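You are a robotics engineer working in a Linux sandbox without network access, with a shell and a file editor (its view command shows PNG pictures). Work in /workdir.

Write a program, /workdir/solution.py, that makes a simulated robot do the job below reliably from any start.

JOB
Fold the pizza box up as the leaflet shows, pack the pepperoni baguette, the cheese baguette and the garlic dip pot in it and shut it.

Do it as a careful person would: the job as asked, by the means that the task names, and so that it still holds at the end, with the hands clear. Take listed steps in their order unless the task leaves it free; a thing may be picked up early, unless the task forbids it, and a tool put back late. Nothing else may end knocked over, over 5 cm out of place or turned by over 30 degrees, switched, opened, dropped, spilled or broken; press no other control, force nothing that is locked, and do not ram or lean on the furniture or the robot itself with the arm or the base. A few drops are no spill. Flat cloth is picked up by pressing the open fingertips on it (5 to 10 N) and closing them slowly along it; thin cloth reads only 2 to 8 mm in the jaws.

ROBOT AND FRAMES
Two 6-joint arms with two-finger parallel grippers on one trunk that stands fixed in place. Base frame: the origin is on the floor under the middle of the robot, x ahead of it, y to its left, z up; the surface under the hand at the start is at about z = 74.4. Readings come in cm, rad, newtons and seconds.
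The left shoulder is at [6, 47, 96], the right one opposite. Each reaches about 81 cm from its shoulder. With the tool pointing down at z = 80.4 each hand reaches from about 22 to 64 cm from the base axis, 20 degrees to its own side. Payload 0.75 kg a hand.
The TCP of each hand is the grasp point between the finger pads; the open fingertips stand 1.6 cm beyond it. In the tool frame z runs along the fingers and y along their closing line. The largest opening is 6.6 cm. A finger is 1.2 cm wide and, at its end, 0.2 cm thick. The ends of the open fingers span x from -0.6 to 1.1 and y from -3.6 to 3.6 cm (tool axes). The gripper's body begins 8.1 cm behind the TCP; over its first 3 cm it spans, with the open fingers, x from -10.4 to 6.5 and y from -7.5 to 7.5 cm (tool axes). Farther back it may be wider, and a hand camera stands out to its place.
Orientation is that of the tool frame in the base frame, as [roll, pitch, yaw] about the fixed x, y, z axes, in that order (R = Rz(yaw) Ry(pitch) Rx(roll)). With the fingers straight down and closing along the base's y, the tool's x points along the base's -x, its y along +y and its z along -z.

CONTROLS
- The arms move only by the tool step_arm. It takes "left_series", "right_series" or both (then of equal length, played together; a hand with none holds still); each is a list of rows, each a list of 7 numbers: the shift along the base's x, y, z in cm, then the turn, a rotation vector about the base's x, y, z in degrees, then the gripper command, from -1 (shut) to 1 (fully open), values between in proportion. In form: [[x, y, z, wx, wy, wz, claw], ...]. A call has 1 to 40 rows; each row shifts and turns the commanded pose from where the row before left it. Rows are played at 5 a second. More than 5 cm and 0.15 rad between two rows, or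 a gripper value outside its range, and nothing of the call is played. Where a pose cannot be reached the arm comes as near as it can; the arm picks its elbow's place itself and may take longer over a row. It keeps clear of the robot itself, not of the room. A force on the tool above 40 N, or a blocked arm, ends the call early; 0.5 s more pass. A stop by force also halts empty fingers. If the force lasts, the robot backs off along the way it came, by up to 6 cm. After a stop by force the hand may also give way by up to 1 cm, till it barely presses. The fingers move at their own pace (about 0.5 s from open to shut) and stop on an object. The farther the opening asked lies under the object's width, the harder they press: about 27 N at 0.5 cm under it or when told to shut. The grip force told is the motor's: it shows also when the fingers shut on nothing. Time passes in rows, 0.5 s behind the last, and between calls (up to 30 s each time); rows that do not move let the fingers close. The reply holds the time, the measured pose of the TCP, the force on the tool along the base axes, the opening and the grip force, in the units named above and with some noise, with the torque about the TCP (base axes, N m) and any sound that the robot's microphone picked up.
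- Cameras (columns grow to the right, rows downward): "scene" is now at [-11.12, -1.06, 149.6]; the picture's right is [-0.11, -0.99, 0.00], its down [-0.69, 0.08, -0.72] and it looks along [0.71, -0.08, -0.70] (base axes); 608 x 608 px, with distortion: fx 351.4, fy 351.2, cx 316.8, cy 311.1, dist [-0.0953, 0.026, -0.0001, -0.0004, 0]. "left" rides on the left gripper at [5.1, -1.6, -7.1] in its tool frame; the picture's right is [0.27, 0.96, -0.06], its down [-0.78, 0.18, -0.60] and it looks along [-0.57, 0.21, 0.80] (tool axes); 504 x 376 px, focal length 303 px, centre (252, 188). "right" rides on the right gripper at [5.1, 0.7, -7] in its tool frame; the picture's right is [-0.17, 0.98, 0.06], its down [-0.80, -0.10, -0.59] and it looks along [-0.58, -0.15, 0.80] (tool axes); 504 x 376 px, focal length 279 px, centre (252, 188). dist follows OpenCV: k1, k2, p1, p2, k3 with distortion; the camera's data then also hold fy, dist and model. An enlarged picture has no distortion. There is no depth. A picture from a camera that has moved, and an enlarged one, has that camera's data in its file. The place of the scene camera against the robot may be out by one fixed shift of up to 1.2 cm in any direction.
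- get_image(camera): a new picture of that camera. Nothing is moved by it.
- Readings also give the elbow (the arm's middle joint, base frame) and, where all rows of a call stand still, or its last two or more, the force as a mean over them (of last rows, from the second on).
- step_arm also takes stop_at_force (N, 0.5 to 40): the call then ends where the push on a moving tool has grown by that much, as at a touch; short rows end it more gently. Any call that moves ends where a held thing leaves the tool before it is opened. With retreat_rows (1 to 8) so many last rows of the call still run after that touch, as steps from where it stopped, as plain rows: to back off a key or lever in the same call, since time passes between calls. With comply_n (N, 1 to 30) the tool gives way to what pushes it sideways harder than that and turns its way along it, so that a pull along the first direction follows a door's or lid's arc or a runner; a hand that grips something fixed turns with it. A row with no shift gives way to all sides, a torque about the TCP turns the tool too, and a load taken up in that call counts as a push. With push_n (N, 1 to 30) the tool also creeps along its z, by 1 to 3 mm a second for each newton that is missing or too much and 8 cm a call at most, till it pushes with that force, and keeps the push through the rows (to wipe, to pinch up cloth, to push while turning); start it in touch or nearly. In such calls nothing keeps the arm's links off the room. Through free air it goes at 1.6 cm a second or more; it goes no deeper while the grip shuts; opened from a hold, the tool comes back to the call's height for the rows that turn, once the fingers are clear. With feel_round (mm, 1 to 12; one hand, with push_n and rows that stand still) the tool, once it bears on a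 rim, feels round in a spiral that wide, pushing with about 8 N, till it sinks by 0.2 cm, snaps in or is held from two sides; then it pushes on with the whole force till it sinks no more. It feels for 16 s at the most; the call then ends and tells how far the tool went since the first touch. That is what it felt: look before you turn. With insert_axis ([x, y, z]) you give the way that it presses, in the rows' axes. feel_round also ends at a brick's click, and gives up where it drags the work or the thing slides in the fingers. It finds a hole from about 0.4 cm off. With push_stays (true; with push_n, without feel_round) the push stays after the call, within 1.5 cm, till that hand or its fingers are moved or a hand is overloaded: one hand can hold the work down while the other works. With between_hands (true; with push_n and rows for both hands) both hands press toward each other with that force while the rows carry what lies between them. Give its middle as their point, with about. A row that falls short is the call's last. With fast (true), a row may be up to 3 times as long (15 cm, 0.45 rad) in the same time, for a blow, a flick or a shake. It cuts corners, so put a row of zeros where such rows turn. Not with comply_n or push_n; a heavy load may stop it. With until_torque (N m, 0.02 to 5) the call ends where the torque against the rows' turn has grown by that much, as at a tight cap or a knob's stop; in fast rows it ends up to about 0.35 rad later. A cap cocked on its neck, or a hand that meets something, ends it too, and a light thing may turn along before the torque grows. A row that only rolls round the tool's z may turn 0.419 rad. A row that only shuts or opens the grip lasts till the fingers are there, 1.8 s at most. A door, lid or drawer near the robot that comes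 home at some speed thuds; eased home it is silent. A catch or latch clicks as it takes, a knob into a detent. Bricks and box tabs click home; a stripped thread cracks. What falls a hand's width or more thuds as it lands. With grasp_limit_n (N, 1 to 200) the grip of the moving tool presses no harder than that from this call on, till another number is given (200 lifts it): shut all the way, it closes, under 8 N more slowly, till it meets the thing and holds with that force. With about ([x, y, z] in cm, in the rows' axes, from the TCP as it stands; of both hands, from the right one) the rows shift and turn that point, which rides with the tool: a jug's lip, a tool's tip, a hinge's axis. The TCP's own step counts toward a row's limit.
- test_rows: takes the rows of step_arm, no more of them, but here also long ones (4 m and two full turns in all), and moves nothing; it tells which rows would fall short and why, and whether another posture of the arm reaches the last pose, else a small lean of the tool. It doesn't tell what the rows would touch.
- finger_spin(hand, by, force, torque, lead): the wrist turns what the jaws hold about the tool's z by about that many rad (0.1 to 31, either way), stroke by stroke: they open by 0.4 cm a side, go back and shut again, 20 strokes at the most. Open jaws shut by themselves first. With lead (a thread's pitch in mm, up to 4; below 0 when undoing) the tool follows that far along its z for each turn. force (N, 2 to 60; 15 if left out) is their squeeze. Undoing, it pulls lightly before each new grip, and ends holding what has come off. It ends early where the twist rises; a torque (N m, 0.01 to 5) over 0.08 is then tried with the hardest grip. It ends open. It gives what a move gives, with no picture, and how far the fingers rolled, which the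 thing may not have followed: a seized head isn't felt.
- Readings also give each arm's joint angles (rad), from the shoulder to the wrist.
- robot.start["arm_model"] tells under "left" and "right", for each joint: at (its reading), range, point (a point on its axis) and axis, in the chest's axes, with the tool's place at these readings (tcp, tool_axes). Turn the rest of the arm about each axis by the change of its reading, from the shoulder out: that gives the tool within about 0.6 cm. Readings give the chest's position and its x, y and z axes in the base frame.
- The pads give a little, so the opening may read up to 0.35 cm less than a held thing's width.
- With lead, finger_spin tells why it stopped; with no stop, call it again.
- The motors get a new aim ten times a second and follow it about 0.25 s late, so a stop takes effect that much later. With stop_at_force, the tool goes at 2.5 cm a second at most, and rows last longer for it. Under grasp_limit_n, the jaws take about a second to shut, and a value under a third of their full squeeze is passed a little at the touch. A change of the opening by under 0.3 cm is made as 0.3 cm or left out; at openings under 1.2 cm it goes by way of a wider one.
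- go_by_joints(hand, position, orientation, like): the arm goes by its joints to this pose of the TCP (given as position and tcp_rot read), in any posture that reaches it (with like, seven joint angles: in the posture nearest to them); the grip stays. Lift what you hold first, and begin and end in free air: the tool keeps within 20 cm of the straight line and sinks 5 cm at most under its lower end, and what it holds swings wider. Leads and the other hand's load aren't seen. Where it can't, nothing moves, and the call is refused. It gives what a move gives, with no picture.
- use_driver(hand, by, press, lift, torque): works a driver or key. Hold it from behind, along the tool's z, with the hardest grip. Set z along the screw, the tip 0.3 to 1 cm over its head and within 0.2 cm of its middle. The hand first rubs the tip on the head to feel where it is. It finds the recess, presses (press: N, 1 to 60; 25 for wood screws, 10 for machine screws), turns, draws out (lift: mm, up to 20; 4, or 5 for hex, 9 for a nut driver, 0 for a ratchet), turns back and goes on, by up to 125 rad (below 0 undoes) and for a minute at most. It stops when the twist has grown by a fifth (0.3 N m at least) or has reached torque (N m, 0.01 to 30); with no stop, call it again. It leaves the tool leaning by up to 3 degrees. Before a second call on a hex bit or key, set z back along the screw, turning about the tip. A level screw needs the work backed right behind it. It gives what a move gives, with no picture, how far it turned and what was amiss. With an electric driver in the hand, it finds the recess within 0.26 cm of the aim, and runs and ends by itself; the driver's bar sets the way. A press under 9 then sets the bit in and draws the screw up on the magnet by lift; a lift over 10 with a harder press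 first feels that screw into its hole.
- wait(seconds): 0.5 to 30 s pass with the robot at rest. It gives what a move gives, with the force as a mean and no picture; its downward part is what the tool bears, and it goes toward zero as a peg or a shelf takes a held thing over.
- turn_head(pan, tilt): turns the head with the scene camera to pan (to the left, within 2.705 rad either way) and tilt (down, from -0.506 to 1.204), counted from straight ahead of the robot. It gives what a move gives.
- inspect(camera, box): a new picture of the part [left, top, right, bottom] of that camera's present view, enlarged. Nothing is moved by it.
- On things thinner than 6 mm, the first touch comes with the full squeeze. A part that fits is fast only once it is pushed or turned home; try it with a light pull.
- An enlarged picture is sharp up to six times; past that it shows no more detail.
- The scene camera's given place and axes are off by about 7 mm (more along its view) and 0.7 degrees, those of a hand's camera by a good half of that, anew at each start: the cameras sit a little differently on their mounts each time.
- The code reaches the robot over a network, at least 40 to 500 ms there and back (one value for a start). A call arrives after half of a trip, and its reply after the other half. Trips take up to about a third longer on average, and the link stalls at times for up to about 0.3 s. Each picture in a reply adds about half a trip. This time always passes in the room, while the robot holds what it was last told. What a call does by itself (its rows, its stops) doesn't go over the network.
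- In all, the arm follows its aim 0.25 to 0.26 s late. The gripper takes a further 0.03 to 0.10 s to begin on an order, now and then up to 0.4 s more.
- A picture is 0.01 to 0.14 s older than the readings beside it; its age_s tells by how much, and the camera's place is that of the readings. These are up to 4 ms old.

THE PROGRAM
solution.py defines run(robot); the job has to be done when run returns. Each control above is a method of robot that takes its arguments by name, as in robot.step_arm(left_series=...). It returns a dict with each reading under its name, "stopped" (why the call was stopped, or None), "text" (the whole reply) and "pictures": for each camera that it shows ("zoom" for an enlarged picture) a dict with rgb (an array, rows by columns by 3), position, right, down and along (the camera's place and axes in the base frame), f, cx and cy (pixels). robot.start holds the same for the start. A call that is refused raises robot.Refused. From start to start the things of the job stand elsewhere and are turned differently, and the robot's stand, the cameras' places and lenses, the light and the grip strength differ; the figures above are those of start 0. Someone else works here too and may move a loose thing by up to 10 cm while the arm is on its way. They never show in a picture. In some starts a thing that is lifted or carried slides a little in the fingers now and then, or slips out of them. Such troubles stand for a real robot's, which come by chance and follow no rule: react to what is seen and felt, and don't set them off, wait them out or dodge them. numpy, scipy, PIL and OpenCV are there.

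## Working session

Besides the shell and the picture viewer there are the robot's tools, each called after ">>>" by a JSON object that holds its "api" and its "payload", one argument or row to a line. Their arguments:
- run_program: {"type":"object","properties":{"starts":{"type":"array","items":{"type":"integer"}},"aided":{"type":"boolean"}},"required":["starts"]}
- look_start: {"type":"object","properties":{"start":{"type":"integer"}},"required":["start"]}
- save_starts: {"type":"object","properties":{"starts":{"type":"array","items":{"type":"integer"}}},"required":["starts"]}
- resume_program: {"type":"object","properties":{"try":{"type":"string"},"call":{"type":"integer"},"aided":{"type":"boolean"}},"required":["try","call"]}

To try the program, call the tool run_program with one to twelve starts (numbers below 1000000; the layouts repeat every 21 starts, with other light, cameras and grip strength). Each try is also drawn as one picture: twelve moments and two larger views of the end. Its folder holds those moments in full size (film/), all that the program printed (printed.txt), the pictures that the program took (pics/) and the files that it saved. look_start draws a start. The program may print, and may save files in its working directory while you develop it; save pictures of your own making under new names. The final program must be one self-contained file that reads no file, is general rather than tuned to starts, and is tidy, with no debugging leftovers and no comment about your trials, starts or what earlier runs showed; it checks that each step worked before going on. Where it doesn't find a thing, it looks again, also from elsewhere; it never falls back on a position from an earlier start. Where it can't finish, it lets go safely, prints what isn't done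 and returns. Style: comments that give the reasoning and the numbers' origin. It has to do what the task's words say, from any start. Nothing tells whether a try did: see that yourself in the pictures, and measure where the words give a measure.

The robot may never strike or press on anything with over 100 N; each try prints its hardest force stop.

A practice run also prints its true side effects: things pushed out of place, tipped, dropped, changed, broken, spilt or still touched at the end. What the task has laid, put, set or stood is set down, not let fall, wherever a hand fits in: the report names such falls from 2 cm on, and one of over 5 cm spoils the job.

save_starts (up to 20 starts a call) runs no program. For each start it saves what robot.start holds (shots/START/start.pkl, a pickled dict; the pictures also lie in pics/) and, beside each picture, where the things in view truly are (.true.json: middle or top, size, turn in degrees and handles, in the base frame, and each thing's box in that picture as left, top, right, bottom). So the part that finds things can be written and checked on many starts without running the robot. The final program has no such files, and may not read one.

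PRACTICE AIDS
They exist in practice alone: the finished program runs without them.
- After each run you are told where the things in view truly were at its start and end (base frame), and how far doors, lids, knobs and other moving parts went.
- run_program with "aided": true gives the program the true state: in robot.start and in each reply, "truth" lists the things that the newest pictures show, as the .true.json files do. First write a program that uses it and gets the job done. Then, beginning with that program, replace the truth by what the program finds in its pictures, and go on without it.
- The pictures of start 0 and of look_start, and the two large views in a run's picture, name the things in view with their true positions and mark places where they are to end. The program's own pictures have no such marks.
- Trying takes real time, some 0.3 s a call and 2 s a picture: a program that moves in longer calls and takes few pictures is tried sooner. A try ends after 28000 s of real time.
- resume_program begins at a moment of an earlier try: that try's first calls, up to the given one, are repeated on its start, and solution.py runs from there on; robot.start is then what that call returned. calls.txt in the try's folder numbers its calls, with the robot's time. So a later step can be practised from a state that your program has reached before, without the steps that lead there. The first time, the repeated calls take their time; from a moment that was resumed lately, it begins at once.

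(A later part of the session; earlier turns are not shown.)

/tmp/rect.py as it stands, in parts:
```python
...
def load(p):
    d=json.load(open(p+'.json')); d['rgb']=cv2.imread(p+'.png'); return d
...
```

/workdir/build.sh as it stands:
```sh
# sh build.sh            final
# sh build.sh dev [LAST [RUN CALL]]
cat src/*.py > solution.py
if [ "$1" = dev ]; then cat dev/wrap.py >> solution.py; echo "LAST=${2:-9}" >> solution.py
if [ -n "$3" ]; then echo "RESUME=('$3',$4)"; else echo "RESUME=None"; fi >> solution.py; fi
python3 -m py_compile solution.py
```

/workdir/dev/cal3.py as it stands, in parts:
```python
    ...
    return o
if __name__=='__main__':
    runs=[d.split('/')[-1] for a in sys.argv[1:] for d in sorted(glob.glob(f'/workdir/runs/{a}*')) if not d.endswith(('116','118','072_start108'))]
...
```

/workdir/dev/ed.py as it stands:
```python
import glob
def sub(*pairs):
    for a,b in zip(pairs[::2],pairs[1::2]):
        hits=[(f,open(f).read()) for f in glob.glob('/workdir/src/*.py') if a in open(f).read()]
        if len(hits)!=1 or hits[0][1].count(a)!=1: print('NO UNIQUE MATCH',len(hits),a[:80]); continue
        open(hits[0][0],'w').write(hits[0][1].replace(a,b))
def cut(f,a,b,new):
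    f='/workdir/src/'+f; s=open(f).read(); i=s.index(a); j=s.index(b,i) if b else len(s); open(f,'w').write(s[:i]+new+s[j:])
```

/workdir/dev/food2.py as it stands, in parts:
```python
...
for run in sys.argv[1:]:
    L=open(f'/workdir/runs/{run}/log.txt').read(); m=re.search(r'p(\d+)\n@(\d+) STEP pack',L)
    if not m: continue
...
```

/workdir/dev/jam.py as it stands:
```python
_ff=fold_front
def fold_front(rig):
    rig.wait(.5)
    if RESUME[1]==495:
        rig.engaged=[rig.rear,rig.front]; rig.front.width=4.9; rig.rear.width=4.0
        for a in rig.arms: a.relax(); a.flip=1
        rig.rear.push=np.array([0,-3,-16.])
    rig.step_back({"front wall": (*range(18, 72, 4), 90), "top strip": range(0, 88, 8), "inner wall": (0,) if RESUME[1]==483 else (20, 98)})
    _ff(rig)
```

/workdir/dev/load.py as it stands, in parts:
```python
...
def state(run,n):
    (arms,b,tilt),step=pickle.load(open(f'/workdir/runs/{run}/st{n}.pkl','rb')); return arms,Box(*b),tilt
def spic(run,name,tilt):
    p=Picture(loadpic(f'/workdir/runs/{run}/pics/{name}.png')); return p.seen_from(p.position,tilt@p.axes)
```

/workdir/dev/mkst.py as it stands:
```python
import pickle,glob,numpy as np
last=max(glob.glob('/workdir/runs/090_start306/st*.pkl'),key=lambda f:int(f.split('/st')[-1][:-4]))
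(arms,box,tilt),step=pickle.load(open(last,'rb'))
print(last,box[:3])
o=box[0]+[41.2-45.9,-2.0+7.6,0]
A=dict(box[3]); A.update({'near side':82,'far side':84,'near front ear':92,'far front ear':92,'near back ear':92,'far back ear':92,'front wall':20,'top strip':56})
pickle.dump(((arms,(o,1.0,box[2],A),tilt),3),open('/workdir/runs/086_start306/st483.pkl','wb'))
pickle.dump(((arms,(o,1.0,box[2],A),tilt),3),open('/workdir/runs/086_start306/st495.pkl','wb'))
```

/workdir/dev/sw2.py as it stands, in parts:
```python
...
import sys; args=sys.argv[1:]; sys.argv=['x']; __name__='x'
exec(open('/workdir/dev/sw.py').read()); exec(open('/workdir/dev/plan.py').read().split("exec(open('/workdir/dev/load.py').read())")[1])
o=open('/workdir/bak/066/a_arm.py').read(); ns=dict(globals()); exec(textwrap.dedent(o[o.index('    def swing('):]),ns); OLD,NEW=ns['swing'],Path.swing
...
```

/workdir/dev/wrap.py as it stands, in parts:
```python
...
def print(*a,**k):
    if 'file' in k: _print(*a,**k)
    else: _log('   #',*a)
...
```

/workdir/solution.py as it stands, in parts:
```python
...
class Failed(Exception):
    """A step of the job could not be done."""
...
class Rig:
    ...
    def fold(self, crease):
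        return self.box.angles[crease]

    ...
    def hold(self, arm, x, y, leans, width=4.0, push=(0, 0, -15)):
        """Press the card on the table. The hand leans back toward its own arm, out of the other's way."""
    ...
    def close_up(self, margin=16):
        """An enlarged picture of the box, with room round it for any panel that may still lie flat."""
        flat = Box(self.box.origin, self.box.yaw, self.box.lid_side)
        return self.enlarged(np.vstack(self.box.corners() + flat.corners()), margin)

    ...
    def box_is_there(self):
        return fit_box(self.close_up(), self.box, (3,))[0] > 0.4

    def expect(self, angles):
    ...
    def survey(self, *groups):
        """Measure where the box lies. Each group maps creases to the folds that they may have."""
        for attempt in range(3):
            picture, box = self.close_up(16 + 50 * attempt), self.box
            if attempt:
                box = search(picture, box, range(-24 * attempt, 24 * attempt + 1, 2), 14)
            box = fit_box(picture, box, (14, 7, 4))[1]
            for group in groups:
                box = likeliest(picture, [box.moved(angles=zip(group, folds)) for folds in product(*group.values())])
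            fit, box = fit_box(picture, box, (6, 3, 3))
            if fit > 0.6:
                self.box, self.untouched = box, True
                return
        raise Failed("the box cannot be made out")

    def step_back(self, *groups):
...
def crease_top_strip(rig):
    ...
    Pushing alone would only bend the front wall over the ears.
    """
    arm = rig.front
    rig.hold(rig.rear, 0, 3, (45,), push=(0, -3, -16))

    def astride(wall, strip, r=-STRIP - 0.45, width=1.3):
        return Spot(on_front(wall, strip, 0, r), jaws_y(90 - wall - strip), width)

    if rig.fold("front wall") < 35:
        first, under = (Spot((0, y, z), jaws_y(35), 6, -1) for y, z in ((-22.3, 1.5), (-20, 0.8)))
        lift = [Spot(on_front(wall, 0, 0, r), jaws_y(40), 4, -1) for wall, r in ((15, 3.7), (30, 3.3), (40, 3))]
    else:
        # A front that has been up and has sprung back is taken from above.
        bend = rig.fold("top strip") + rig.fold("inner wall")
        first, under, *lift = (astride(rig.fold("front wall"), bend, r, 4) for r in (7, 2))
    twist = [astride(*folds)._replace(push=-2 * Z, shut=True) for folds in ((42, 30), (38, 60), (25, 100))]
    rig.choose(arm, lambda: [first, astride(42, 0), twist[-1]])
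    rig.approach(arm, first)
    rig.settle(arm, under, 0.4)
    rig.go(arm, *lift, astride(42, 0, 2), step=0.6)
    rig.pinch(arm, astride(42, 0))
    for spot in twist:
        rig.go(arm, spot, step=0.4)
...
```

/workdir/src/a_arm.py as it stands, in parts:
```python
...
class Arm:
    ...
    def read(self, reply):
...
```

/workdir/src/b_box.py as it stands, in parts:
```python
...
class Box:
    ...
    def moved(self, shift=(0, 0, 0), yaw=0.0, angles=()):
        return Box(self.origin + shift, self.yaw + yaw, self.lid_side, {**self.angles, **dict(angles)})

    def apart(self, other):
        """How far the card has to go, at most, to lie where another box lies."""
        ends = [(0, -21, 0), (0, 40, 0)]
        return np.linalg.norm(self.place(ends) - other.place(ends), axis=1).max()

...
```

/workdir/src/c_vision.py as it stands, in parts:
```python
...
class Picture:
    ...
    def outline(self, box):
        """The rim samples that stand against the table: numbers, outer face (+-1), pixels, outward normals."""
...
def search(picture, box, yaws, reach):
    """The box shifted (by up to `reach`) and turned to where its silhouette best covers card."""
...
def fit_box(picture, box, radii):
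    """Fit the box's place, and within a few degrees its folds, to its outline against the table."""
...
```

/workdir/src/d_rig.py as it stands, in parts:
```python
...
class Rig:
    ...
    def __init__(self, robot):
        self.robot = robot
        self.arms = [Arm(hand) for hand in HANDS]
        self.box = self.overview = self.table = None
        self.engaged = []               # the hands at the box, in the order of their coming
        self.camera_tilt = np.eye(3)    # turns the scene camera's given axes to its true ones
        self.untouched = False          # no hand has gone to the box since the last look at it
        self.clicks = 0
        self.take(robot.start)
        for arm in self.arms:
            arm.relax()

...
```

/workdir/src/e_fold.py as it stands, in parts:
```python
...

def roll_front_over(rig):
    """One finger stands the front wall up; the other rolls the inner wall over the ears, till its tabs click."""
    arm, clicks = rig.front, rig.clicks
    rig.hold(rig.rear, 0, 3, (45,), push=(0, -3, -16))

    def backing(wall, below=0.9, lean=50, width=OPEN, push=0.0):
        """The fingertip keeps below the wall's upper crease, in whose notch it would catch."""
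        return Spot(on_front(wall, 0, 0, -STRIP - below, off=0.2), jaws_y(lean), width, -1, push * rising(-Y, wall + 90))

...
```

```bash
cd /workdir && python3 - <<'E'
import re
s=open('/workdir/src/c_vision.py').read()
print(re.search(r'^def align\(.*?(?=^def |^class |\Z)',s,re.M|re.S).group(0).rstrip())
E
cat > dev/seed.py <<'E'
# survey from displaced seeds, on the survey pictures of logged runs
exec(open('/workdir/dev/load.py').read())
import re,os
from multiprocessing import Pool
def cases(run):
    L=open(f'/workdir/runs/{run}/log.txt').read().split('\n'); out=[]; pic=None
    for l in L:
        m=re.match(r'\s+= .* p(\d+)$',l)
        if m: pic=m.group(1)
        m=re.match(r'@(\d+) t=\d+ (\w+)',l)
        if m and pic and os.path.exists(f'/workdir/runs/{run}/pics/{int(pic):03d}_zoom.png'): out.append((run,int(m.group(1)),f'{int(pic):03d}_zoom',m.group(2))); pic=None
    return out[1::2]
def one(c):
    run,n,name,move=c
    _,box,tilt=state(run,n); p=spic(run,name,tilt); r=[]
    for d in ((0,0),(0,2),(0,-2),(0,4),(0,-4),(0,7),(2,0),(-3,2)):
        b=box.moved((*d,0)); there=fit_box(p,b,(3,))[0]
        b=fit_box(p,b,(14,7,4))[1]; f,b=fit_box(p,b,(6,3,3))
        r.append('%.2f>%.2f/%.1f'%(there,f,b.apart(box)))
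    t=time.time(); s=search(p,box.moved((0,4,0)),range(-6,7,3),8); t=time.time()-t
    return f'{run[-3:]} {move[:11]:11} '+' '.join(r).replace('0.','.')+' S%.1f %.1fs'%(s.apart(box),t)
if __name__=='__main__':
    with Pool(4) as P: print('\n'.join(P.map(one,sum([cases(r) for r in sys.argv[1:]],[]))))
E
nproc; OMP_NUM_THREADS=1 python3 dev/seed.py 083_start216 083_start225
```

```text
def align(views, sigma, radii, more=lambda x: []):
    """Find the unknowns x (expected within sigma of 0) that lay the box's outline on the card's edges.

    views(x) lists (picture, box) pairs; more(x) gives further errors in pixels. The edges are
    sought within each of the radii (px) in turn. Returns x and the share of the outline that fits.
    """
    sigma = np.asarray(sigma, float)
    x = np.zeros(len(sigma))
    for radius in radii:
        matches, expected = [], 0
        for picture, box in views(x):
            numbers, face, pixels, across = picture.outline(box)
            out, found = picture.card_edges(pixels, across, radius)
            matches.append((numbers[found], face[found], across[found], ((pixels * across).sum(1) + out)[found]))
            expected += (sample(picture.light, (pixels + 4 * across)[None]) > 0.42).sum()

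        def errors(x):
            parts = []
            for (picture, box), (numbers, face, across, target) in zip(views(x), matches):
                points, _, normal = box.rim()
                pixels = picture.project(points[numbers] + face * normal[numbers] * CARD / 2)
                parts.append((pixels * across).sum(1) - target)
            return np.concatenate(parts + [more(x)])

        error = errors(x)
        slopes = np.array([errors(x + 1e-3 * change) - error for change in np.diag(sigma)]).T / 1e-3
        step = np.zeros(len(x))
        # Reweighted least squares. Neighbouring samples err alike, so each counts as good to 2 px only.
        for scale in np.geomspace(radius, max(radius / 8, 1), 6):
            weighted = slopes.T / (1 + ((error + slopes @ step) / scale) ** 2) / 2 ** 2
            step = -np.linalg.solve(weighted @ slopes + np.eye(len(x)), weighted @ error + x / sigma)
        x = x + step * sigma
    return x, (abs(error + slopes @ step) < 2).sum() / max(expected, 1)
2
216 drag_box    1.00>1.00/.0 .57>1.00/.0 .54>1.00/.0 .48>1.00/.0 .45>1.00/.0 .43>.71/.3 .18>1.00/.0 .03>1.00/.0 S0.0 0.0s
216 drag_box    1.03>1.03/.0 .48>1.02/.0 .50>1.03/.0 .41>1.03/.0 .42>1.03/.0 .35>.56/.6 .15>1.03/.0 .02>1.03/.0 S0.0 0.0s
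216 drag_box    1.00>1.00/.0 .50>1.00/.0 .48>1.00/.0 .39>1.00/.0 .35>1.00/.0 .27>.47/1.6 .17>1.00/.0 .03>1.00/.0 S0.0 0.0s
216 fold_side   1.01>1.00/.0 .57>1.00/.0 .57>1.00/.0 .43>1.00/.0 .43>1.00/.0 .28>.61/.7 .17>1.00/.0 .04>1.00/.0 S0.0 0.0s
216 drag_box    1.00>1.00/.0 .65>1.00/.0 .64>1.00/.0 .57>1.00/.0 .58>1.00/.0 .23>.67/1.0 .18>1.00/.0 .02>1.00/.0 S0.0 0.0s
216 crease_far_ 1.00>1.00/.0 .50>1.00/.0 .49>1.00/.0 .40>1.00/.0 .39>1.00/.0 .34>.43/2.2 .20>1.00/.0 .03>1.00/.0 S0.0 0.0s
216 fold_side   .97>.98/.0 .52>.98/.0 .55>.98/.0 .40>.99/.0 .47>.97/.0 .35>.46/1.9 .20>.97/.0 .03>.98/.0 S0.0 0.0s
216 fold_ear    1.01>1.01/.0 .51>1.01/.0 .51>1.01/.0 .40>1.02/.0 .39>1.01/.0 .33>.99/.1 .20>1.02/.0 .03>1.02/.0 S0.0 0.0s
216 drag_box    1.00>1.01/.0 .50>1.01/.0 .47>1.00/.0 .42>1.01/.0 .37>1.01/.0 .35>.50/1.1 .20>1.00/.0 .03>1.01/.0 S0.0 0.0s
216 drag_box    1.02>1.02/.0 .61>1.02/.0 .55>1.02/.0 .41>1.02/.0 .40>1.02/.0 .05>.56/1.8 .19>1.02/.0 .03>1.02/.0 S0.0 0.0s
216 stand_side_ 1.01>1.02/.0 .48>1.02/.0 .49>1.02/.0 .35>1.03/.0 .37>1.02/.0 .29>.42/2.5 .22>1.02/.0 .02>1.00/.0 S0.0 0.0s
216 crease_top_ .99>1.02/.1 .49>1.02/.1 .48>1.02/.1 .36>1.01/.1 .37>1.01/.1 .30>.57/.5 .22>1.02/.1 .03>1.02/.1 S0.0 0.0s
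216 crease_wing 1.00>1.00/.3 .44>1.00/.3 .36>1.00/.3 .38>1.00/.2 .28>1.00/.2 .27>.45/.5 .40>1.00/.3 .03>1.00/.3 S0.0 0.0s
216 drag_box    1.04>1.02/.0 .43>1.03/.0 .38>1.02/.0 .39>1.03/.0 .31>1.03/.0 .28>.43/2.8 .39>1.02/.0 .01>1.03/.0 S0.0 0.0s
216 drag_box    1.01>1.01/.0 .57>1.01/.0 .49>1.01/.0 .54>1.01/.0 .42>1.01/.0 .42>.62/.7 .35>1.01/.0 .03>1.01/.0 S0.0 0.0s
216 fold_wing   .99>.99/.0 .54>.99/.0 .53>.99/.0 .55>.99/.0 .44>.99/.0 .44>.58/2.9 .35>.99/.0 .03>.99/.0 S0.0 0.0s
216 crease_back 1.00>1.00/.0 .64>1.00/.0 .62>1.00/.0 .61>1.00/.0 .52>1.00/.0 .50>.65/3.0 .32>1.00/.0 .03>1.00/.0 S0.0 0.0s
216 drag_box    .94>.94/.0 .55>.94/.0 .55>.94/.0 .56>.94/.0 .48>.94/.0 .31>.60/2.8 .31>.94/.0 .03>.94/.0 S0.5 0.0s
216 crease_back 1.02>1.02/.0 .56>1.02/.0 .49>1.02/.0 .54>.56/1.2 .45>.51/1.4 .35>.56/3.2 .42>1.02/.0 .01>1.02/.0 S0.0 0.1s
216 put_in      1.00>1.00/.0 .54>1.00/.0 .50>1.00/.0 .55>.56/.9 .43>.99/.0 .29>.56/2.7 .37>1.00/.0 .02>1.00/.0 S0.5 0.0s
216 put_in      1.01>1.01/.0 .63>1.01/.0 .48>1.01/.0 .53>.66/.6 .42>.57/.3 .21>.59/3.1 .34>1.01/.0 .02>1.01/.0 S0.5 0.0s
225 drag_box    .97>.97/.0 .53>.98/.0 .52>.98/.0 .38>.98/.0 .42>.98/.0 .19>.60/.5 .16>.98/.0 .02>.98/.0 S0.0 0.0s
225 drag_box    .99>.98/.0 .52>.98/.0 .51>.98/.0 .43>.99/.0 .40>.98/.0 .36>.69/.3 .17>.98/.0 .03>.98/.0 S0.0 0.0s
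225 drag_box    .98>.98/.0 .52>.98/.0 .50>.99/.0 .36>.97/.0 .35>.99/.0 .24>.52/.9 .16>.98/.0 .03>.98/.0 S0.0 0.0s
225 fold_side   1.00>1.00/.0 .57>1.00/.0 .55>1.00/.0 .44>1.00/.0 .45>1.00/.0 .39>.63/.6 .17>1.00/.0 .04>1.00/.0 S0.0 0.0s
225 crease_far_ .99>.99/.0 .66>.99/.0 .65>.99/.0 .58>.99/.0 .60>.99/.0 .53>.65/1.3 .15>.99/.0 .02>.99/.0 S0.0 0.0s
225 fold_side   1.02>1.02/.0 .54>1.02/.0 .52>1.02/.0 .43>1.02/.0 .46>1.02/.0 .32>.63/.6 .20>1.02/.0 .02>1.02/.0 S0.0 0.0s
225 fold_ear    .98>.99/.0 .54>.99/.0 .57>.99/.0 .47>.98/.0 .50>.98/.0 .23>1.01/.1 .19>.99/.0 .01>.99/.0 S0.0 0.0s
225 fold_ear    1.03>1.04/.0 .56>1.03/.0 .56>1.04/.0 .43>1.04/.0 .49>1.04/.0 .24>1.02/.1 .19>1.04/.0 .02>1.03/.0 S0.0 0.0s
225 drag_box    1.00>.99/.0 .48>.99/.0 .52>.99/.0 .35>1.00/.0 .41>.99/.0 .18>.95/.2 .19>.99/.0 .01>.99/.0 S0.0 0.0s
225 crease_top_ .98>.99/.0 .53>.99/.0 .53>.99/.0 .40>.99/.0 .45>.99/.0 .32>1.00/.0 .18>.99/.0 .02>.99/.0 S0.0 0.0s
225 crease_wing 1.01>1.03/.2 .51>1.03/.2 .40>1.02/.2 .32>1.02/.2 .32>1.02/.2 .25>.47/.6 .39>1.03/.2 .03>1.02/.2 S0.0 0.0s
225 fold_wing   1.00>1.00/.0 .47>1.00/.0 .46>1.00/.0 .38>1.00/.0 .37>1.00/.0 .28>.53/2.2 .35>1.00/.0 .02>1.00/.0 S0.0 0.0s
225 drag_box    1.01>1.01/.0 .55>1.01/.0 .47>1.01/.0 .03>1.01/.0 .10>1.01/.0 .01>1.02/.0 .31>1.01/.0 .02>.41/3.3 S0.0 0.0s
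225 drag_box    .98>.98/.0 .56>.98/.0 .51>.98/.0 .07>.98/.0 .07>.98/.0 .02>.98/.0 .32>.98/.0 .03>.39/3.5 S0.0 0.0s
225 drag_box    1.03>1.03/.0 .57>1.03/.0 .52>1.03/.0 .46>1.04/.0 .38>1.04/.0 .13>1.02/.2 .31>1.03/.0 .03>1.08/.0 S0.0 0.0s
225 drag_box    1.04>1.04/.0 .58>1.04/.0 .55>1.04/.0 .51>1.03/.0 .45>1.04/.0 .26>.50/3.2 .37>1.04/.0 .02>1.03/.0 S0.5 0.0s
225 put_in      1.01>1.01/.0 .49>1.01/.0 .52>1.01/.0 .37>1.01/.0 .41>.98/.2 .19>.51/2.5 .27>1.01/.0 .02>1.00/.0 S0.5 0.0s
225 put_in      1.00>1.00/.0 .48>1.01/.0 .48>1.01/.0 .39>1.02/.0 .38>1.02/.0 .19>.45/3.6 .26>1.01/.0 .01>1.01/.0 S0.5 0.0s
```

```bash
cd /workdir && grep -l "no longer where" runs/*/log.txt runs/*/printed.txt 2>/dev/null; cat > dev/there.py <<'E'
# box_is_there on the pictures that show a hand over the box
exec(open('/workdir/dev/load.py').read())
import re,os
from multiprocessing import Pool
def cases(run):
    L=open(f'/workdir/runs/{run}/log.txt').read().split('\n'); out=[]; pic=None
    Z_=sorted(int(os.path.basename(f).split('_')[0]) for f in glob.glob(f'/workdir/runs/{run}/pics/*_zoom.png'))
    for l in L:
        m=re.match(r'\s+= .* p(\d+)$',l)
        if m: pic=int(m.group(1))
        m=re.match(r'@(\d+) t=\d+ (\w+)',l)
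        if m and pic and m.group(2) not in('put_in','close_lid'):
            nx=[z for z in Z_ if z>pic]
            if nx: out.append((run,int(m.group(1)),f'{nx[0]:03d}_zoom',m.group(2)))
            pic=None
    return out[1:]
def one(c):
    run,n,name,move=c
    _,box,tilt=state(run,n); p=spic(run,name,tilt); r=[]
    for d in ((0,0),(0,2),(0,-5),(0,9)):
        s=box.moved((*d,0)); f,b=fit_box(p,s,(14,7,4)); r+=[fit_box(p,s,(3,))[0],f,b.apart(s)]
    return r
if __name__=='__main__':
    C=sum([cases(r) for r in sys.argv[1:]],[])
    with Pool(2) as P: R=np.array(P.map(one,C))
    print(len(R)); print(np.percentile(R,[0,5,50,95,100],axis=0))
    for i in np.argsort(R[:,1])[:4].tolist()+np.argsort(-R[:,2])[:4].tolist(): print(C[i],R[i,:3])
E
OMP_NUM_THREADS=1 python3 dev/there.py 083_start216 083_start225 083_start206 083_start213 083_start219 078_start210 078_start211
```

```text
runs/054_start0/log.txt
runs/060_start106/log.txt
runs/070_start145/log.txt
runs/072_start120/log.txt
197
[[0.87 0.73 0.   0.25 0.74 1.95 0.01 0.3  0.69 0.   0.06 0.38]
 [0.96 0.95 0.01 0.45 0.96 1.98 0.08 0.37 1.61 0.02 0.3  2.05]
 [0.99 0.99 0.03 0.57 0.99 2.   0.4  0.51 2.63 0.22 0.44 3.48]
 [1.02 1.02 0.12 0.66 1.03 2.03 0.55 0.61 4.58 0.47 0.54 4.72]
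 [1.09 1.1  0.57 0.72 1.1  2.14 0.61 0.97 4.98 0.56 0.56 5.29]]
('083_start216', 289, '330_zoom', 'crease_far_side') [0.88 0.73 0.57]
('083_start219', 558, '601_zoom', 'fold_flap') [0.87 0.87 0.12]
('083_start206', 203, '242_zoom', 'crease_near_side') [0.92 0.92 0.03]
('083_start219', 579, '622_zoom', 'drag_box') [0.92 0.93 0.02]
('083_start216', 289, '330_zoom', 'crease_far_side') [0.88 0.73 0.57]
('083_start216', 575, '622_zoom', 'crease_wing') [1.   1.02 0.25]
('083_start225', 501, '548_zoom', 'crease_wing') [1.01 0.99 0.22]
('083_start216', 760, '807_zoom', 'fold_flap') [1.   1.   0.14]
```

```bash
cd /workdir && for r in 060_start106 070_start145 072_start120; do grep -B2 -A1 "no longer where" runs/$r/log.txt | cut -c1-110; done; sed -n 1,142p src/f_pack.py
```

```text
   = [ 42.1 -11.6] -5 p631
@594 t=1529 put_in cheese baguette (array([-4.5, -3.5]), 6, 6.5)  8.0
   # Letting go and looking again: the cheese baguette is no longer where it was seen.
   = [ 42.1 -11.6] -5 p643
@606 t=1546 put_in cheese baguette (array([-4.6, -3.3]), 5, 6.3)  8.0
   # Letting go and looking again: the cheese baguette is no longer where it was seen.
   = [ 42.1 -11.6] -5 p655
@618 t=1563 put_in cheese baguette (array([-4.6, -3.3]), 5, 6.5)  8.0
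   # Letting go and looking again: the cheese baguette is no longer where it was seen.
   = [ 42.1 -11.6] -5 p667
@630 t=1580 put_in cheese baguette (array([-4.6, -3.5]), 6, 6.7)  8.0
   # Letting go and looking again: the cheese baguette is no longer where it was seen.
   = [ 42.1 -11.6] -5 p679
@642 t=1597 put_in cheese baguette (array([-4.6, -3.4]), 6, 6.2)  8.0
   # Letting go and looking again: the cheese baguette is no longer where it was seen.
   = [ 42.1 -11.6] -5 p692
   = [42.1 -8.9] -0 p705
@664 t=1525 put_in garlic dip pot (array([-15.7,  52.9]), -43, 4.8)  0
   # Letting go and looking again: the garlic dip pot is no longer where it was seen.
   = [42.1 -8.9] -0 p723
   = [ 43.7 -12.4] -4 p903
@862 t=2135 put_in garlic dip pot (array([17.4, 58.3]), -62, 4.3)  0
   # Letting go and looking again: the garlic dip pot is no longer where it was seen.
   = [ 43.7 -12.4] -4 p922


# ------------------------------------------------------------------- packing

def look_for_food(rig, name):
    """Find a thing with the scene camera. Of the two baguettes, the redder has the pepperoni."""
    for reach in (None, 45, 24):
        if reach:
            # A parked hand may be hiding it.
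            for arm, s in zip(rig.arms, (1, -1)):
                rig.travel(arm, np.array([reach, s * 68, 108]), DOWN, None, 0)
        thirds = [rig.enlarged(np.array(list(product((18, 82), (y, y + 50), rig.box.origin[2:])))) for y in (-75, -30, 15)]
        found = [food for food in sorted(find_food(thirds, rig.box, name), key=lambda food: food.centre[0])
                 if rig.table.at(rig.box.place((*food.centre, 0)))[1] > -2]
        if name == POT and found:
            return max(found, key=lambda food: food.colour)
        if len(found) >= 2:
            return (max if name == PEPPERONI else min)(found[:2], key=lambda food: food.colour)
    raise Failed(f"the {name} is not to be seen")


def seen_by_hand(rig, arm, name, food, within):
    """The thing as the hand's camera sees it, if it lies within so many cm, sideways, of where it was."""
    picture = hand_view(rig.picture(arm.name), arm.name, arm.q, arm.errors)
    for seen in find_food([picture], rig.box, name):
        across, along = (seen.centre - food.centre) @ turn(Z, food.yaw)[:2, :2]
        turned = (seen.yaw - food.yaw + 90) % 180 - 90
        # One end of a baguette may be out of the picture.
        if abs(across) < within and (abs(along) < within if name == POT else abs(along) < 3 and abs(turned) < 15):
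            return seen._replace(yaw=food.yaw + turned)
    return None


def holds_food(rig, arm):
    """Tell whether the jaws come to rest on something. A gentle grip may take seconds to get going, and shuts slowly."""
    for _ in range(10):
        opening = arm.opening
        rig.wait(1)
        if opening < OPEN - 0.5 and abs(arm.opening - opening) < 0.05:
            return opening > 2.5
    return False


def put_in(rig, name, food, place, turned, shallow):
    """Pick a thing up and set it down at its place in the box."""
    arm = rig.front if food.centre[1] < place[1] else rig.rear
    own, walls = 1 if arm is rig.front else -1, rig.box.rim()[0]
    # The fingertips stay just above the tray's rim, which is 0.95 cm high; the bread ends at 2.05.
    height = 0.75 if name == POT else 1.35 if shallow else 1.1

    # The thing's foot passes 1.5 cm over the walls, and over the lid's edges if it comes from that end.
    rim = rig.box.local(walls)
    level = rim[rim[:, 1] < max(food.centre[1], 0) + 15, 2].max() + height + 1.6

    def holding(x, y, yaw, z, lean):
        return Spot(np.array([x, y, z]), jaws_x(own * lean, yaw), food.width, shut=True)

    def way(lean, grip_yaw, put_yaw, put_upright):
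        """From the grip to the place. On the way the hand turns only about the upright, so the thing stays level."""
        first, last = (*food.centre, food.yaw * (name != POT) + grip_yaw), (*place, turned - own * put_yaw)
        return [holding(*first, height, lean), *(holding(*at, level, lean) for at in np.linspace(first, last, 7)),
                holding(*last, height + (0.35 if name == POT else -0.05), lean - put_upright)]

    # The pot may be turned at will. A baguette that lands on one end first swivels level between the pads.
    freedom = ((0, 45, -45, 90, -90), (0, 15, 30), (0,)) if name == POT else ((0, -180, 180), (0,), (0, 6, 12))
    chosen = rig.choose(arm, way, (0, 10, 20, 30, 40), *freedom, walls=walls)
    # The hand's camera, from 26 cm, places the thing better, and tells if it has been moved meanwhile.
    tip, axes, *_ = rig.pose(way(*chosen)[0], arm.flip)
    offsets = [axes @ (CAMERA + 26 * GAZE) * share - 12 * Z * (1 - share) for share in (1, 0.75, 0.5)]
    lookout = tip - min(offsets, key=lambda offset: rig.strain(arm, tip - offset, axes))
    for _ in range(2):
        rig.travel(arm, lookout, axes, OPEN, 10)
        food = seen_by_hand(rig, arm, name, food, within=2.5)
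        if not food:
            raise Retry(f"the {name} is no longer where it was seen")
        grip, lifted, *carry, put = way(*chosen)
        above, near, around = (grip._replace(point=grip.point + z * Z, width=OPEN, shut=False) for z in (3.5, 2.4, 0))
        rig.approach(arm, above, height=level + 1)
        # The open jaws have 0.8 cm to spare on each side.
        if seen_by_hand(rig, arm, name, food, within=0.7):
            break
    rig.settle(arm, near, 0.15)
    rig.settle(arm, around, 0.15)
    # 4 N is well under the 7 that dent bread.
    rig.play(Path(arm).to(width=0).to(rows=5), grasp_limit_n=4)
    try:
        for spots, step in (([lifted], 1), (carry, 2.5)):
            if not (holds_food(rig, arm) and rig.go(arm, *spots, step=step)):
                raise Retry(f"the {name} did not come along")
        if not rig.box_is_there():
            rig.survey()
            rig.go(arm, carry[-1])
        # Had the thing slipped out, the fingers would shut and come down on top of it.
        for spot in (put._replace(point=put.point + 2 * Z), put):
            if not holds_food(rig, arm):
                raise Retry(f"the {name} has slipped out")
            rig.settle(arm, spot, 0.2)
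    except (Retry, Failed):
        # What is still held in the air goes back to where it came from.
        if rig.spot(arm).point[2] > 2.5:
            for spot in (min(carry, key=partial(rig.miss, arm)), lifted, grip):
                if holds_food(rig, arm):
                    rig.go(arm, spot, step=1.5)
        raise
    finally:
        rig.withdraw(arm, width=min(arm.opening + 1.2, OPEN), up=8)


def pack(rig):
    """The baguettes lie lengthwise, spread at one end to make room for the pot on the side that it comes from."""
    end = np.sign(look_for_food(rig, POT).centre[1])
    for name, place, turned in ((PEPPERONI, (4.3, -1.6 * end), -8 * end), (CHEESE, (-4.3, -1.6 * end), 8 * end),
                                (POT, (0, 5.9 * end), 0)):
        set_down = False
        for tries in range(7):
            food = look_for_food(rig, name)
            if set_down and np.linalg.norm(food.centre - place) < 2 and (name == POT or abs(food.yaw - turned) < 20):
                break
            if tries == 6:
                raise Failed(f"the {name} is not in its place")
            # A grip that catches the tray's rim loses the baguette with it, so every other one is shallower.
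            set_down = rig.attempt(partial(put_in, name=name, food=food, place=place, turned=turned, shallow=tries % 2))


# ------------------------------------------------------------------ shutting

def raise_lid(rig):
    """While the front hand holds the box by its near side, the rear one swings the lid up and over."""
    arm, held = rig.rear, rig.fold("back wall") + rig.fold("lid") < 115
    if held:
        # With its camera uppermost the holding hand stays clear of the near wing.
        pinch_side(rig, rig.front, NEAR, -3, (45,), z=2.9, flips=(1,))
        rig.bear_down(rig.front, -8 * Z)

    def spots(*places):
        return [Spot(point, jaws_y(-lean), 0) for *point, lean in places]

    def follow(way, seconds):
        for spot in way:
            rig.go(arm, spot, step=1.2, rows=3)
            if rig.miss(arm, spot) > 2:
                raise Retry("something keeps the lid from going up")
```

```bash
cd /workdir && python3 - <<'E'
exec(open('/workdir/dev/ed.py').read())
sub('''        return fit_box(self.close_up(), self.box, (3,))[0] > 0.4
''','''        fit, box = fit_box(self.close_up(), self.box, (14, 7, 4))
        return fit > 0.5 and box.apart(self.box) < 1
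''')
sub('''        for attempt in range(3):
            picture, box = self.close_up(16 + 50 * attempt), self.box
''','''        fits = []
        for attempt in range(3):
            picture, box = self.close_up(16 + 50 * attempt), self.box
''')
sub('''            fit, box = fit_box(picture, box, (6, 3, 3))
            if fit > 0.6:
                self.box, self.untouched = box, True
                return
        raise Failed("the box cannot be made out")
''','''            fits.append(fit_box(picture, box, (6, 3, 3)))
            # The long edges alone make up 0.7 of the outline, and they fit a box that is misplaced lengthwise as well.
            if fits[-1][0] > 0.8:
                break
        fit, box = max(fits, key=lambda found: found[0])
        if fit < 0.6:
            raise Failed("the box cannot be made out")
        self.box, self.untouched = box, True
''')
sub('''    arm = rig.front
    rig.hold(rig.rear, 0, 3, (45,), push=(0, -3, -16))

    def astride(wall, strip, r=''','''    arm, bend = rig.front, rig.fold("top strip") + rig.fold("inner wall")
    rig.hold(rig.rear, 0, 3, (45,), push=(0, -3, -16))

    def astride(wall, strip, r=''')
sub('''    if rig.fold("front wall") < 35:
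''','''    if rig.fold("front wall") + bend < 35:
''')
sub('''        bend = rig.fold("top strip") + rig.fold("inner wall")
        first, under, *lift''','''        first, under, *lift''')
E
cat > dev/there2.py <<'E'
exec(open('/workdir/dev/load.py').read())
import re,os
for run in sys.argv[1:]:
    L=open(f'/workdir/runs/{run}/log.txt').read().split('\n'); pic=None; cur=None; out=[]
    Z_=sorted(int(os.path.basename(f).split('_')[0]) for f in glob.glob(f'/workdir/runs/{run}/pics/*_zoom.png'))
    for l in L:
        m=re.match(r'\s+= .* p(\d+)$',l)
        if m:
            if cur:
                _,box,tilt=state(run,cur[0]); ref=json.load(open(f'/workdir/runs/{run}/pics/{pic}_zoom.json'))
                for z in Z_:
                    if pic<z<int(m.group(1)) and abs(json.load(open(f'/workdir/runs/{run}/pics/{z}_zoom.json'))['f']/ref['f']-1)<.08:
                        f,b=fit_box(spic(run,f'{z}_zoom',tilt),box,(14,7,4)); out.append('%s %.2f/%.1f'%(cur[1][:3],f,b.apart(box)))
            pic=int(m.group(1)); cur=None
        m=re.match(r'@(\d+) t=\d+ (put_in|close_lid)',l)
        if m: cur=int(m.group(1)),m.group(2)
    print(run,*out)
E
python3 dev/there2.py 083_start216 083_start225 083_start206 083_start213 083_start219 078_start211
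sed -i 's/^o=box\[0\].*/o=np.array([40.7,-3.4,box[0][2]])/' dev/mkst.py; python3 dev/mkst.py >/dev/null; sh build.sh dev 3 086_start306 483; cat dev/jam.py >> solution.py
```

```text
083_start216 put 1.00/0.1 put 0.98/0.1 put 1.00/0.0 put 0.97/0.0 put 1.00/0.0 put 0.99/0.0 clo 1.00/0.0
083_start225 put 1.01/0.0 put 1.02/0.0 put 1.02/0.0 put 1.03/0.0 put 1.01/0.0 put 1.03/0.0 clo 0.98/0.0
083_start206 put 0.94/0.1 put 0.93/0.1 put 0.96/0.0 put 0.94/0.0 put 0.97/0.0 put 0.95/0.0 clo 0.96/0.0
083_start213 put 1.00/0.1 put 1.00/0.1 put 0.96/0.1 put 0.96/0.0 put 1.00/0.1 put 1.00/0.1 put 0.97/0.0 put 0.89/0.0 put 1.00/0.1 put 1.00/0.1 put 0.98/0.0 put 0.96/0.0 clo 1.00/0.1 clo 0.98/0.0
083_start219 put 0.95/0.1 put 0.94/0.1 put 0.74/0.4 put 0.74/0.4 put 0.96/0.0 put 0.94/0.0 put 0.74/0.4 put 0.74/0.4 put 0.96/0.0 put 0.94/0.0 clo 0.71/0.4 clo 0.97/0.1
078_start211 put 0.98/0.0 put 0.98/0.1 put 0.98/0.0 put 0.99/0.1 put 0.98/0.0 put 0.97/0.0 clo 0.97/0.0
```

>>> {"api": "resume_program", "payload": {
  "try": "086_start306",
  "call": 483,
  "aided": true
}}

```text
start 306: the program ran to its end; ended at 1183 s after 41 calls; force stops 1, the hardest at 40 N; side effects: none; picture: runs/092_start306/film.png
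truly, at the start (base frame, cm): pizza box middle [47.2, -3.8, 74.8], turned 19.0 degrees; pepperoni baguette middle [67.8, -46.5, 75.9], turned -21.0 degrees; pizza box inside top [47.1, -3.7, 74.9], turned 19.0 degrees; cheese baguette middle [71.6, -35.5, 75.9], turned 156.0 degrees; garlic dip pot middle [38.3, 47.2, 75.9], turned -109.0 degrees; pizza box lid middle [38.7, 20.3, 74.8], turned to 0.0 degrees (shut 90.0, open 0.0); pizza box back wall middle [42.9, 8.5, 74.8], turned to -0.0 degrees (shut 90.0, open 0.0); pizza box left lid wing middle [27.7, 16.8, 74.8], turned to 0.0 degrees (shut 90.0, open 0.0); pizza box left back ear middle [31.0, 4.3, 74.8], turned to 0.0 degrees (shut 90.0, open 0.0); pizza box right lid wing middle [49.5, 24.5, 74.8], turned to 0.0 degrees (shut 90.0, open 0.0); pizza box right back ear middle [54.7, 12.6, 74.8], turned to 0.0 degrees (shut 90.0, open 0.0); pizza box lid flap middle [34.7, 31.8, 74.8], turned to 0.0 degrees (shut 90.0, open 0.0); pizza box left side middle [35.3, -8.0, 74.8], turned to 0.0 degrees (shut 90.0, open 0.0); pizza box right side middle [59.1, 0.3, 74.8], turned to 0.0 degrees (shut 90.0, open 0.0); pizza box front wall middle [51.5, -16.2, 74.8], turned to -0.0 degrees (shut 90.0, open 0.0); pizza box left front ear middle [39.8, -20.5, 74.8], turned to -0.0 degrees (shut 90.0, open 0.0)
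truly, at the end (base frame, cm): pizza box middle [41.2, -1.8, 74.8], turned 1.0 degrees; pepperoni baguette middle [67.8, -46.5, 75.9], turned -21.0 degrees; pizza box inside top [41.2, -1.6, 74.9], turned 1.0 degrees; cheese baguette middle [71.6, -35.5, 75.9], turned 156.0 degrees; garlic dip pot middle [38.3, 47.2, 75.9], turned -109.0 degrees; pizza box lid flap middle [40.5, 36.0, 74.8], turned to 0.0 degrees (shut 90.0, open 0.0); pizza box left lid wing middle [29.1, 24.0, 74.8], turned to 1.1 degrees (shut 90.0, open 0.0); pizza box lid middle [40.7, 23.9, 74.8], turned to -0.0 degrees (shut 90.0, open 0.0)
truly, parts that move: pizza box lid turns from 90 (shut) to 0 (open) degrees: 0 at the start, -1.4 to 8 on the way, -0 at the end; pizza box back wall turns from 90 (shut) to 0 (open) degrees: -0 at the start, -2.7 to 12.5 on the way, -0 at the end; pizza box left lid wing turns from 90 (shut) to 0 (open) degrees: 0 at the start, 0 to 3.6 on the way, 1.1 at the end; pizza box left back ear turns from 90 (shut) to 0 (open) degrees: 0 at the start, -6 to 172 on the way, 91.3 at the end; pizza box right lid wing turns from 90 (shut) to 0 (open) degrees: 0 at the start, 0 to 1.4 on the way, 1.4 at the end; pizza box right back ear turns from 90 (shut) to 0 (open) degrees: 0 at the start, -14 to 172 on the way, 92.4 at the end; pizza box lid flap turns from 90 (shut) to 0 (open) degrees: 0 at the start, 0 to 0.1 on the way, 0 at the end; pizza box left side turns from 90 (shut) to 0 (open) degrees: 0 at the start, 0 to 137.4 on the way, 88.7 at the end
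```

```bash
cd /workdir && sed 's/  */ /g; s/\[ /[/g; s/ \]/]/g; s/\. / /g; s/\.\]/]/g; s/\b0\././g; s/roll_front_o //' runs/092_start306/v.txt | cut -c1-120
```

```text
@485 STEP fold_front
 = [40.6 -3.3] 0 fw=18 top=64 in=-0 p541
@488 t=1124 roll_front_over
 chose roll_front_over l [45, 0] 1 strain .0
 491 l [0 3 2] e [-.2 -.1 .4] F [-6 6 5] w4.0 sL=82 sR=84 feL=91 feR=91 beL=91 beR=92 fw=19 top=61 x=411 y=-19
 492 l [0 3 .6] e [.2 -0 .2] F [-6 4 15] w4.0
 press l [.24 2.99 .81]
 chose roll_front_over r [] 1 strain .0
 495 r [0 -22 6] e [.2 0 -.1] F [-6 -2 4] w6.6
 496 r [0 -16 1.3] e [-.1 -.2 -0] F [-6 -3 5] w6.6
 497 r [0 -14.5 .8] e [-.1 .1 -0] F [-6 -3 5] w6.6
 498 r [0 -11.4 3.4] e [.2 .3 .4] F [-7 -8 5] w6.6 fw=86
 499 r [0 -11.2 3.6] e [-.1 -.2 -.2] F [1 -2 3] w5.0 fw=81 top=59
 500 r [0 -10.9 4] e [.2 -.5 -.4] F [0 -3 -9] w5.0 top=64 in=2
 501 r [0 -10.9 4] e [.2 -.3 -.1] F [0 -3 -9] w5.0 fw=84 top=62
 502 r [0 -10.9 4] e [.2 -.1 0] F [10 1 -8] w5.0 feL=94 fw=87 top=60
 503 r [0 -11 4] e [0 -0 .1] F [2 -1 -6] w4.9 feL=96 feR=94 top=64 in=4
 504 r [0 -11 4] e [-.2 .2 -0] F [-7 -8 4] w4.9 sL=88 sR=88 feL=98 feR=97 fw=90 top=82 in=6
 505 r [0 -11 4] e [-.2 .3 .2] F [-10 -13 5] w4.6 sL=90 sR=90 top=88 in=14
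 506 r [0 -11 3.2] e [-.2 .2 -0] F [-4 -9 10] w4.2 sL=92 sR=92 feL=95 feR=95 top=97 in=21
 507 r [0 -11 2.4] e [-.2 .1 0] F [-2 -1 8] w3.6 feL=93 feR=93 top=99 in=36
 ! 508 roll_front_over stopped stopped in row 4 (right hand): the held thing left the tool; the commanded pose is no
 509 r [0 -11 1.8] e [-.2 .2 -.1] F [1 1 1] w2.8 in=52
 510 r [0 -11 1.5] e [-.1 .3 0] F [4 4 0] w2.4 feL=92 feR=91 in=58
 511 r [0 -10.4 1.3] e [-.1 .5 .4] F [12 14 -8] w1.9 feL=90 feR=90 top=89 in=74
 512 r [0 -10.4 1.2] e [-.1 .3 .5] F [7 10 0] w1.4 top=74 in=97
 513 r [0 -10.4 1] e [-.1 .3 .6] F [-16 -11 25] w1.4 sL=90 sR=90
 ! 514 roll_front_over stopped stopped in row 4 (right hand): the force on the tool passed its limit at 40 N (the re
 515 r [0 -10.4 1] e [.1 .2 .5] F [10 7 1] w0.9 top=70 in=110 x=413
 516 r [0 -10.4 1.3] e [.1 .2 .3] F [12 11 -6] w0.9 top=68 in=112
 517 r [0 -10.4 1.2] e [.1 .4 .4] F [14 13 -5] w1.1 top=65
 ! 518 roll_front_over heard click, click
 518 r [0 -10.4 1] e [.1 .2 .5] F [-9 -7 19] w0.8 top=80 in=100
 = [40.7 -3.1] 1 fw=90(90) top=16(80) in=20(99) p578
 # The box is folded, packed and shut.
END 524 t=1183 sL=89 sR=89 feL=90 feR=90 beL=91 beR=92 fw=90 top=80 in=99 bw=-0 lid=-0 wL=1 flap=0
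```

```bash
cd /workdir && python3 - <<'E'
exec(open('/workdir/dev/ed.py').read())
sub('''        fit, box = fit_box(self.close_up(), self.box, (14, 7, 4))
        return fit > 0.5 and box.apart(self.box) < 1
''','''        """Of a box that has been shifted lengthwise the long edges still fit: up to two thirds of its outline."""
        return fit_box(self.close_up(), self.box, (3,))[0] > 0.67 * self.fit
''')
sub('''            # The long edges alone make up 0.7 of the outline, and they fit a box that is misplaced lengthwise as well.
''','''            # Unless clearly more than the long edges fit, the box is sought farther afield as well.
''')
sub('''        self.box, self.untouched = box, True
''','''        self.box, self.fit, self.untouched = box, fit, True
''')
sub('''        self.untouched = False          # no hand has gone to the box since the last look at it
''','''        self.untouched = False          # no hand has gone to the box since the last look at it
        self.fit = 1.0                  # the share of the box's outline that was made out then
''')
E
sed -i 's/box,(14,7,4)); out/box,(3,)); out/' dev/there2.py; python3 dev/there2.py 083_start213 083_start219 083_start206; grep -n "box_is_there\|survey(" src/*.py | cut -c1-120; sh build.sh dev 3
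```

```text
083_start213 put 1.00/0.1 put 1.00/0.1 put 0.96/0.1 put 0.97/0.0 put 1.00/0.1 put 1.00/0.1 put 0.97/0.0 put 0.90/0.0 put 1.00/0.1 put 1.00/0.1 put 1.00/0.0 put 0.96/0.0 clo 1.00/0.1 clo 0.98/0.0
083_start219 put 0.95/0.1 put 0.94/0.1 put 0.78/0.5 put 0.77/0.4 put 0.96/0.0 put 0.94/0.0 put 0.77/0.4 put 0.78/0.5 put 0.95/0.0 put 0.94/0.0 clo 0.74/0.4 clo 0.97/0.1
083_start206 put 0.94/0.1 put 0.94/0.1 put 0.96/0.0 put 0.94/0.1 put 0.97/0.0 put 0.96/0.0 clo 0.95/0.0
src/d_rig.py:178:        if self.untouched and not self.box_is_there():
src/d_rig.py:255:    def box_is_there(self):
src/d_rig.py:262:    def survey(self, *groups):
src/d_rig.py:284:        self.survey(*(() if self.untouched else groups))
src/f_pack.py:90:        if not rig.box_is_there():
src/f_pack.py:91:            rig.survey()
```

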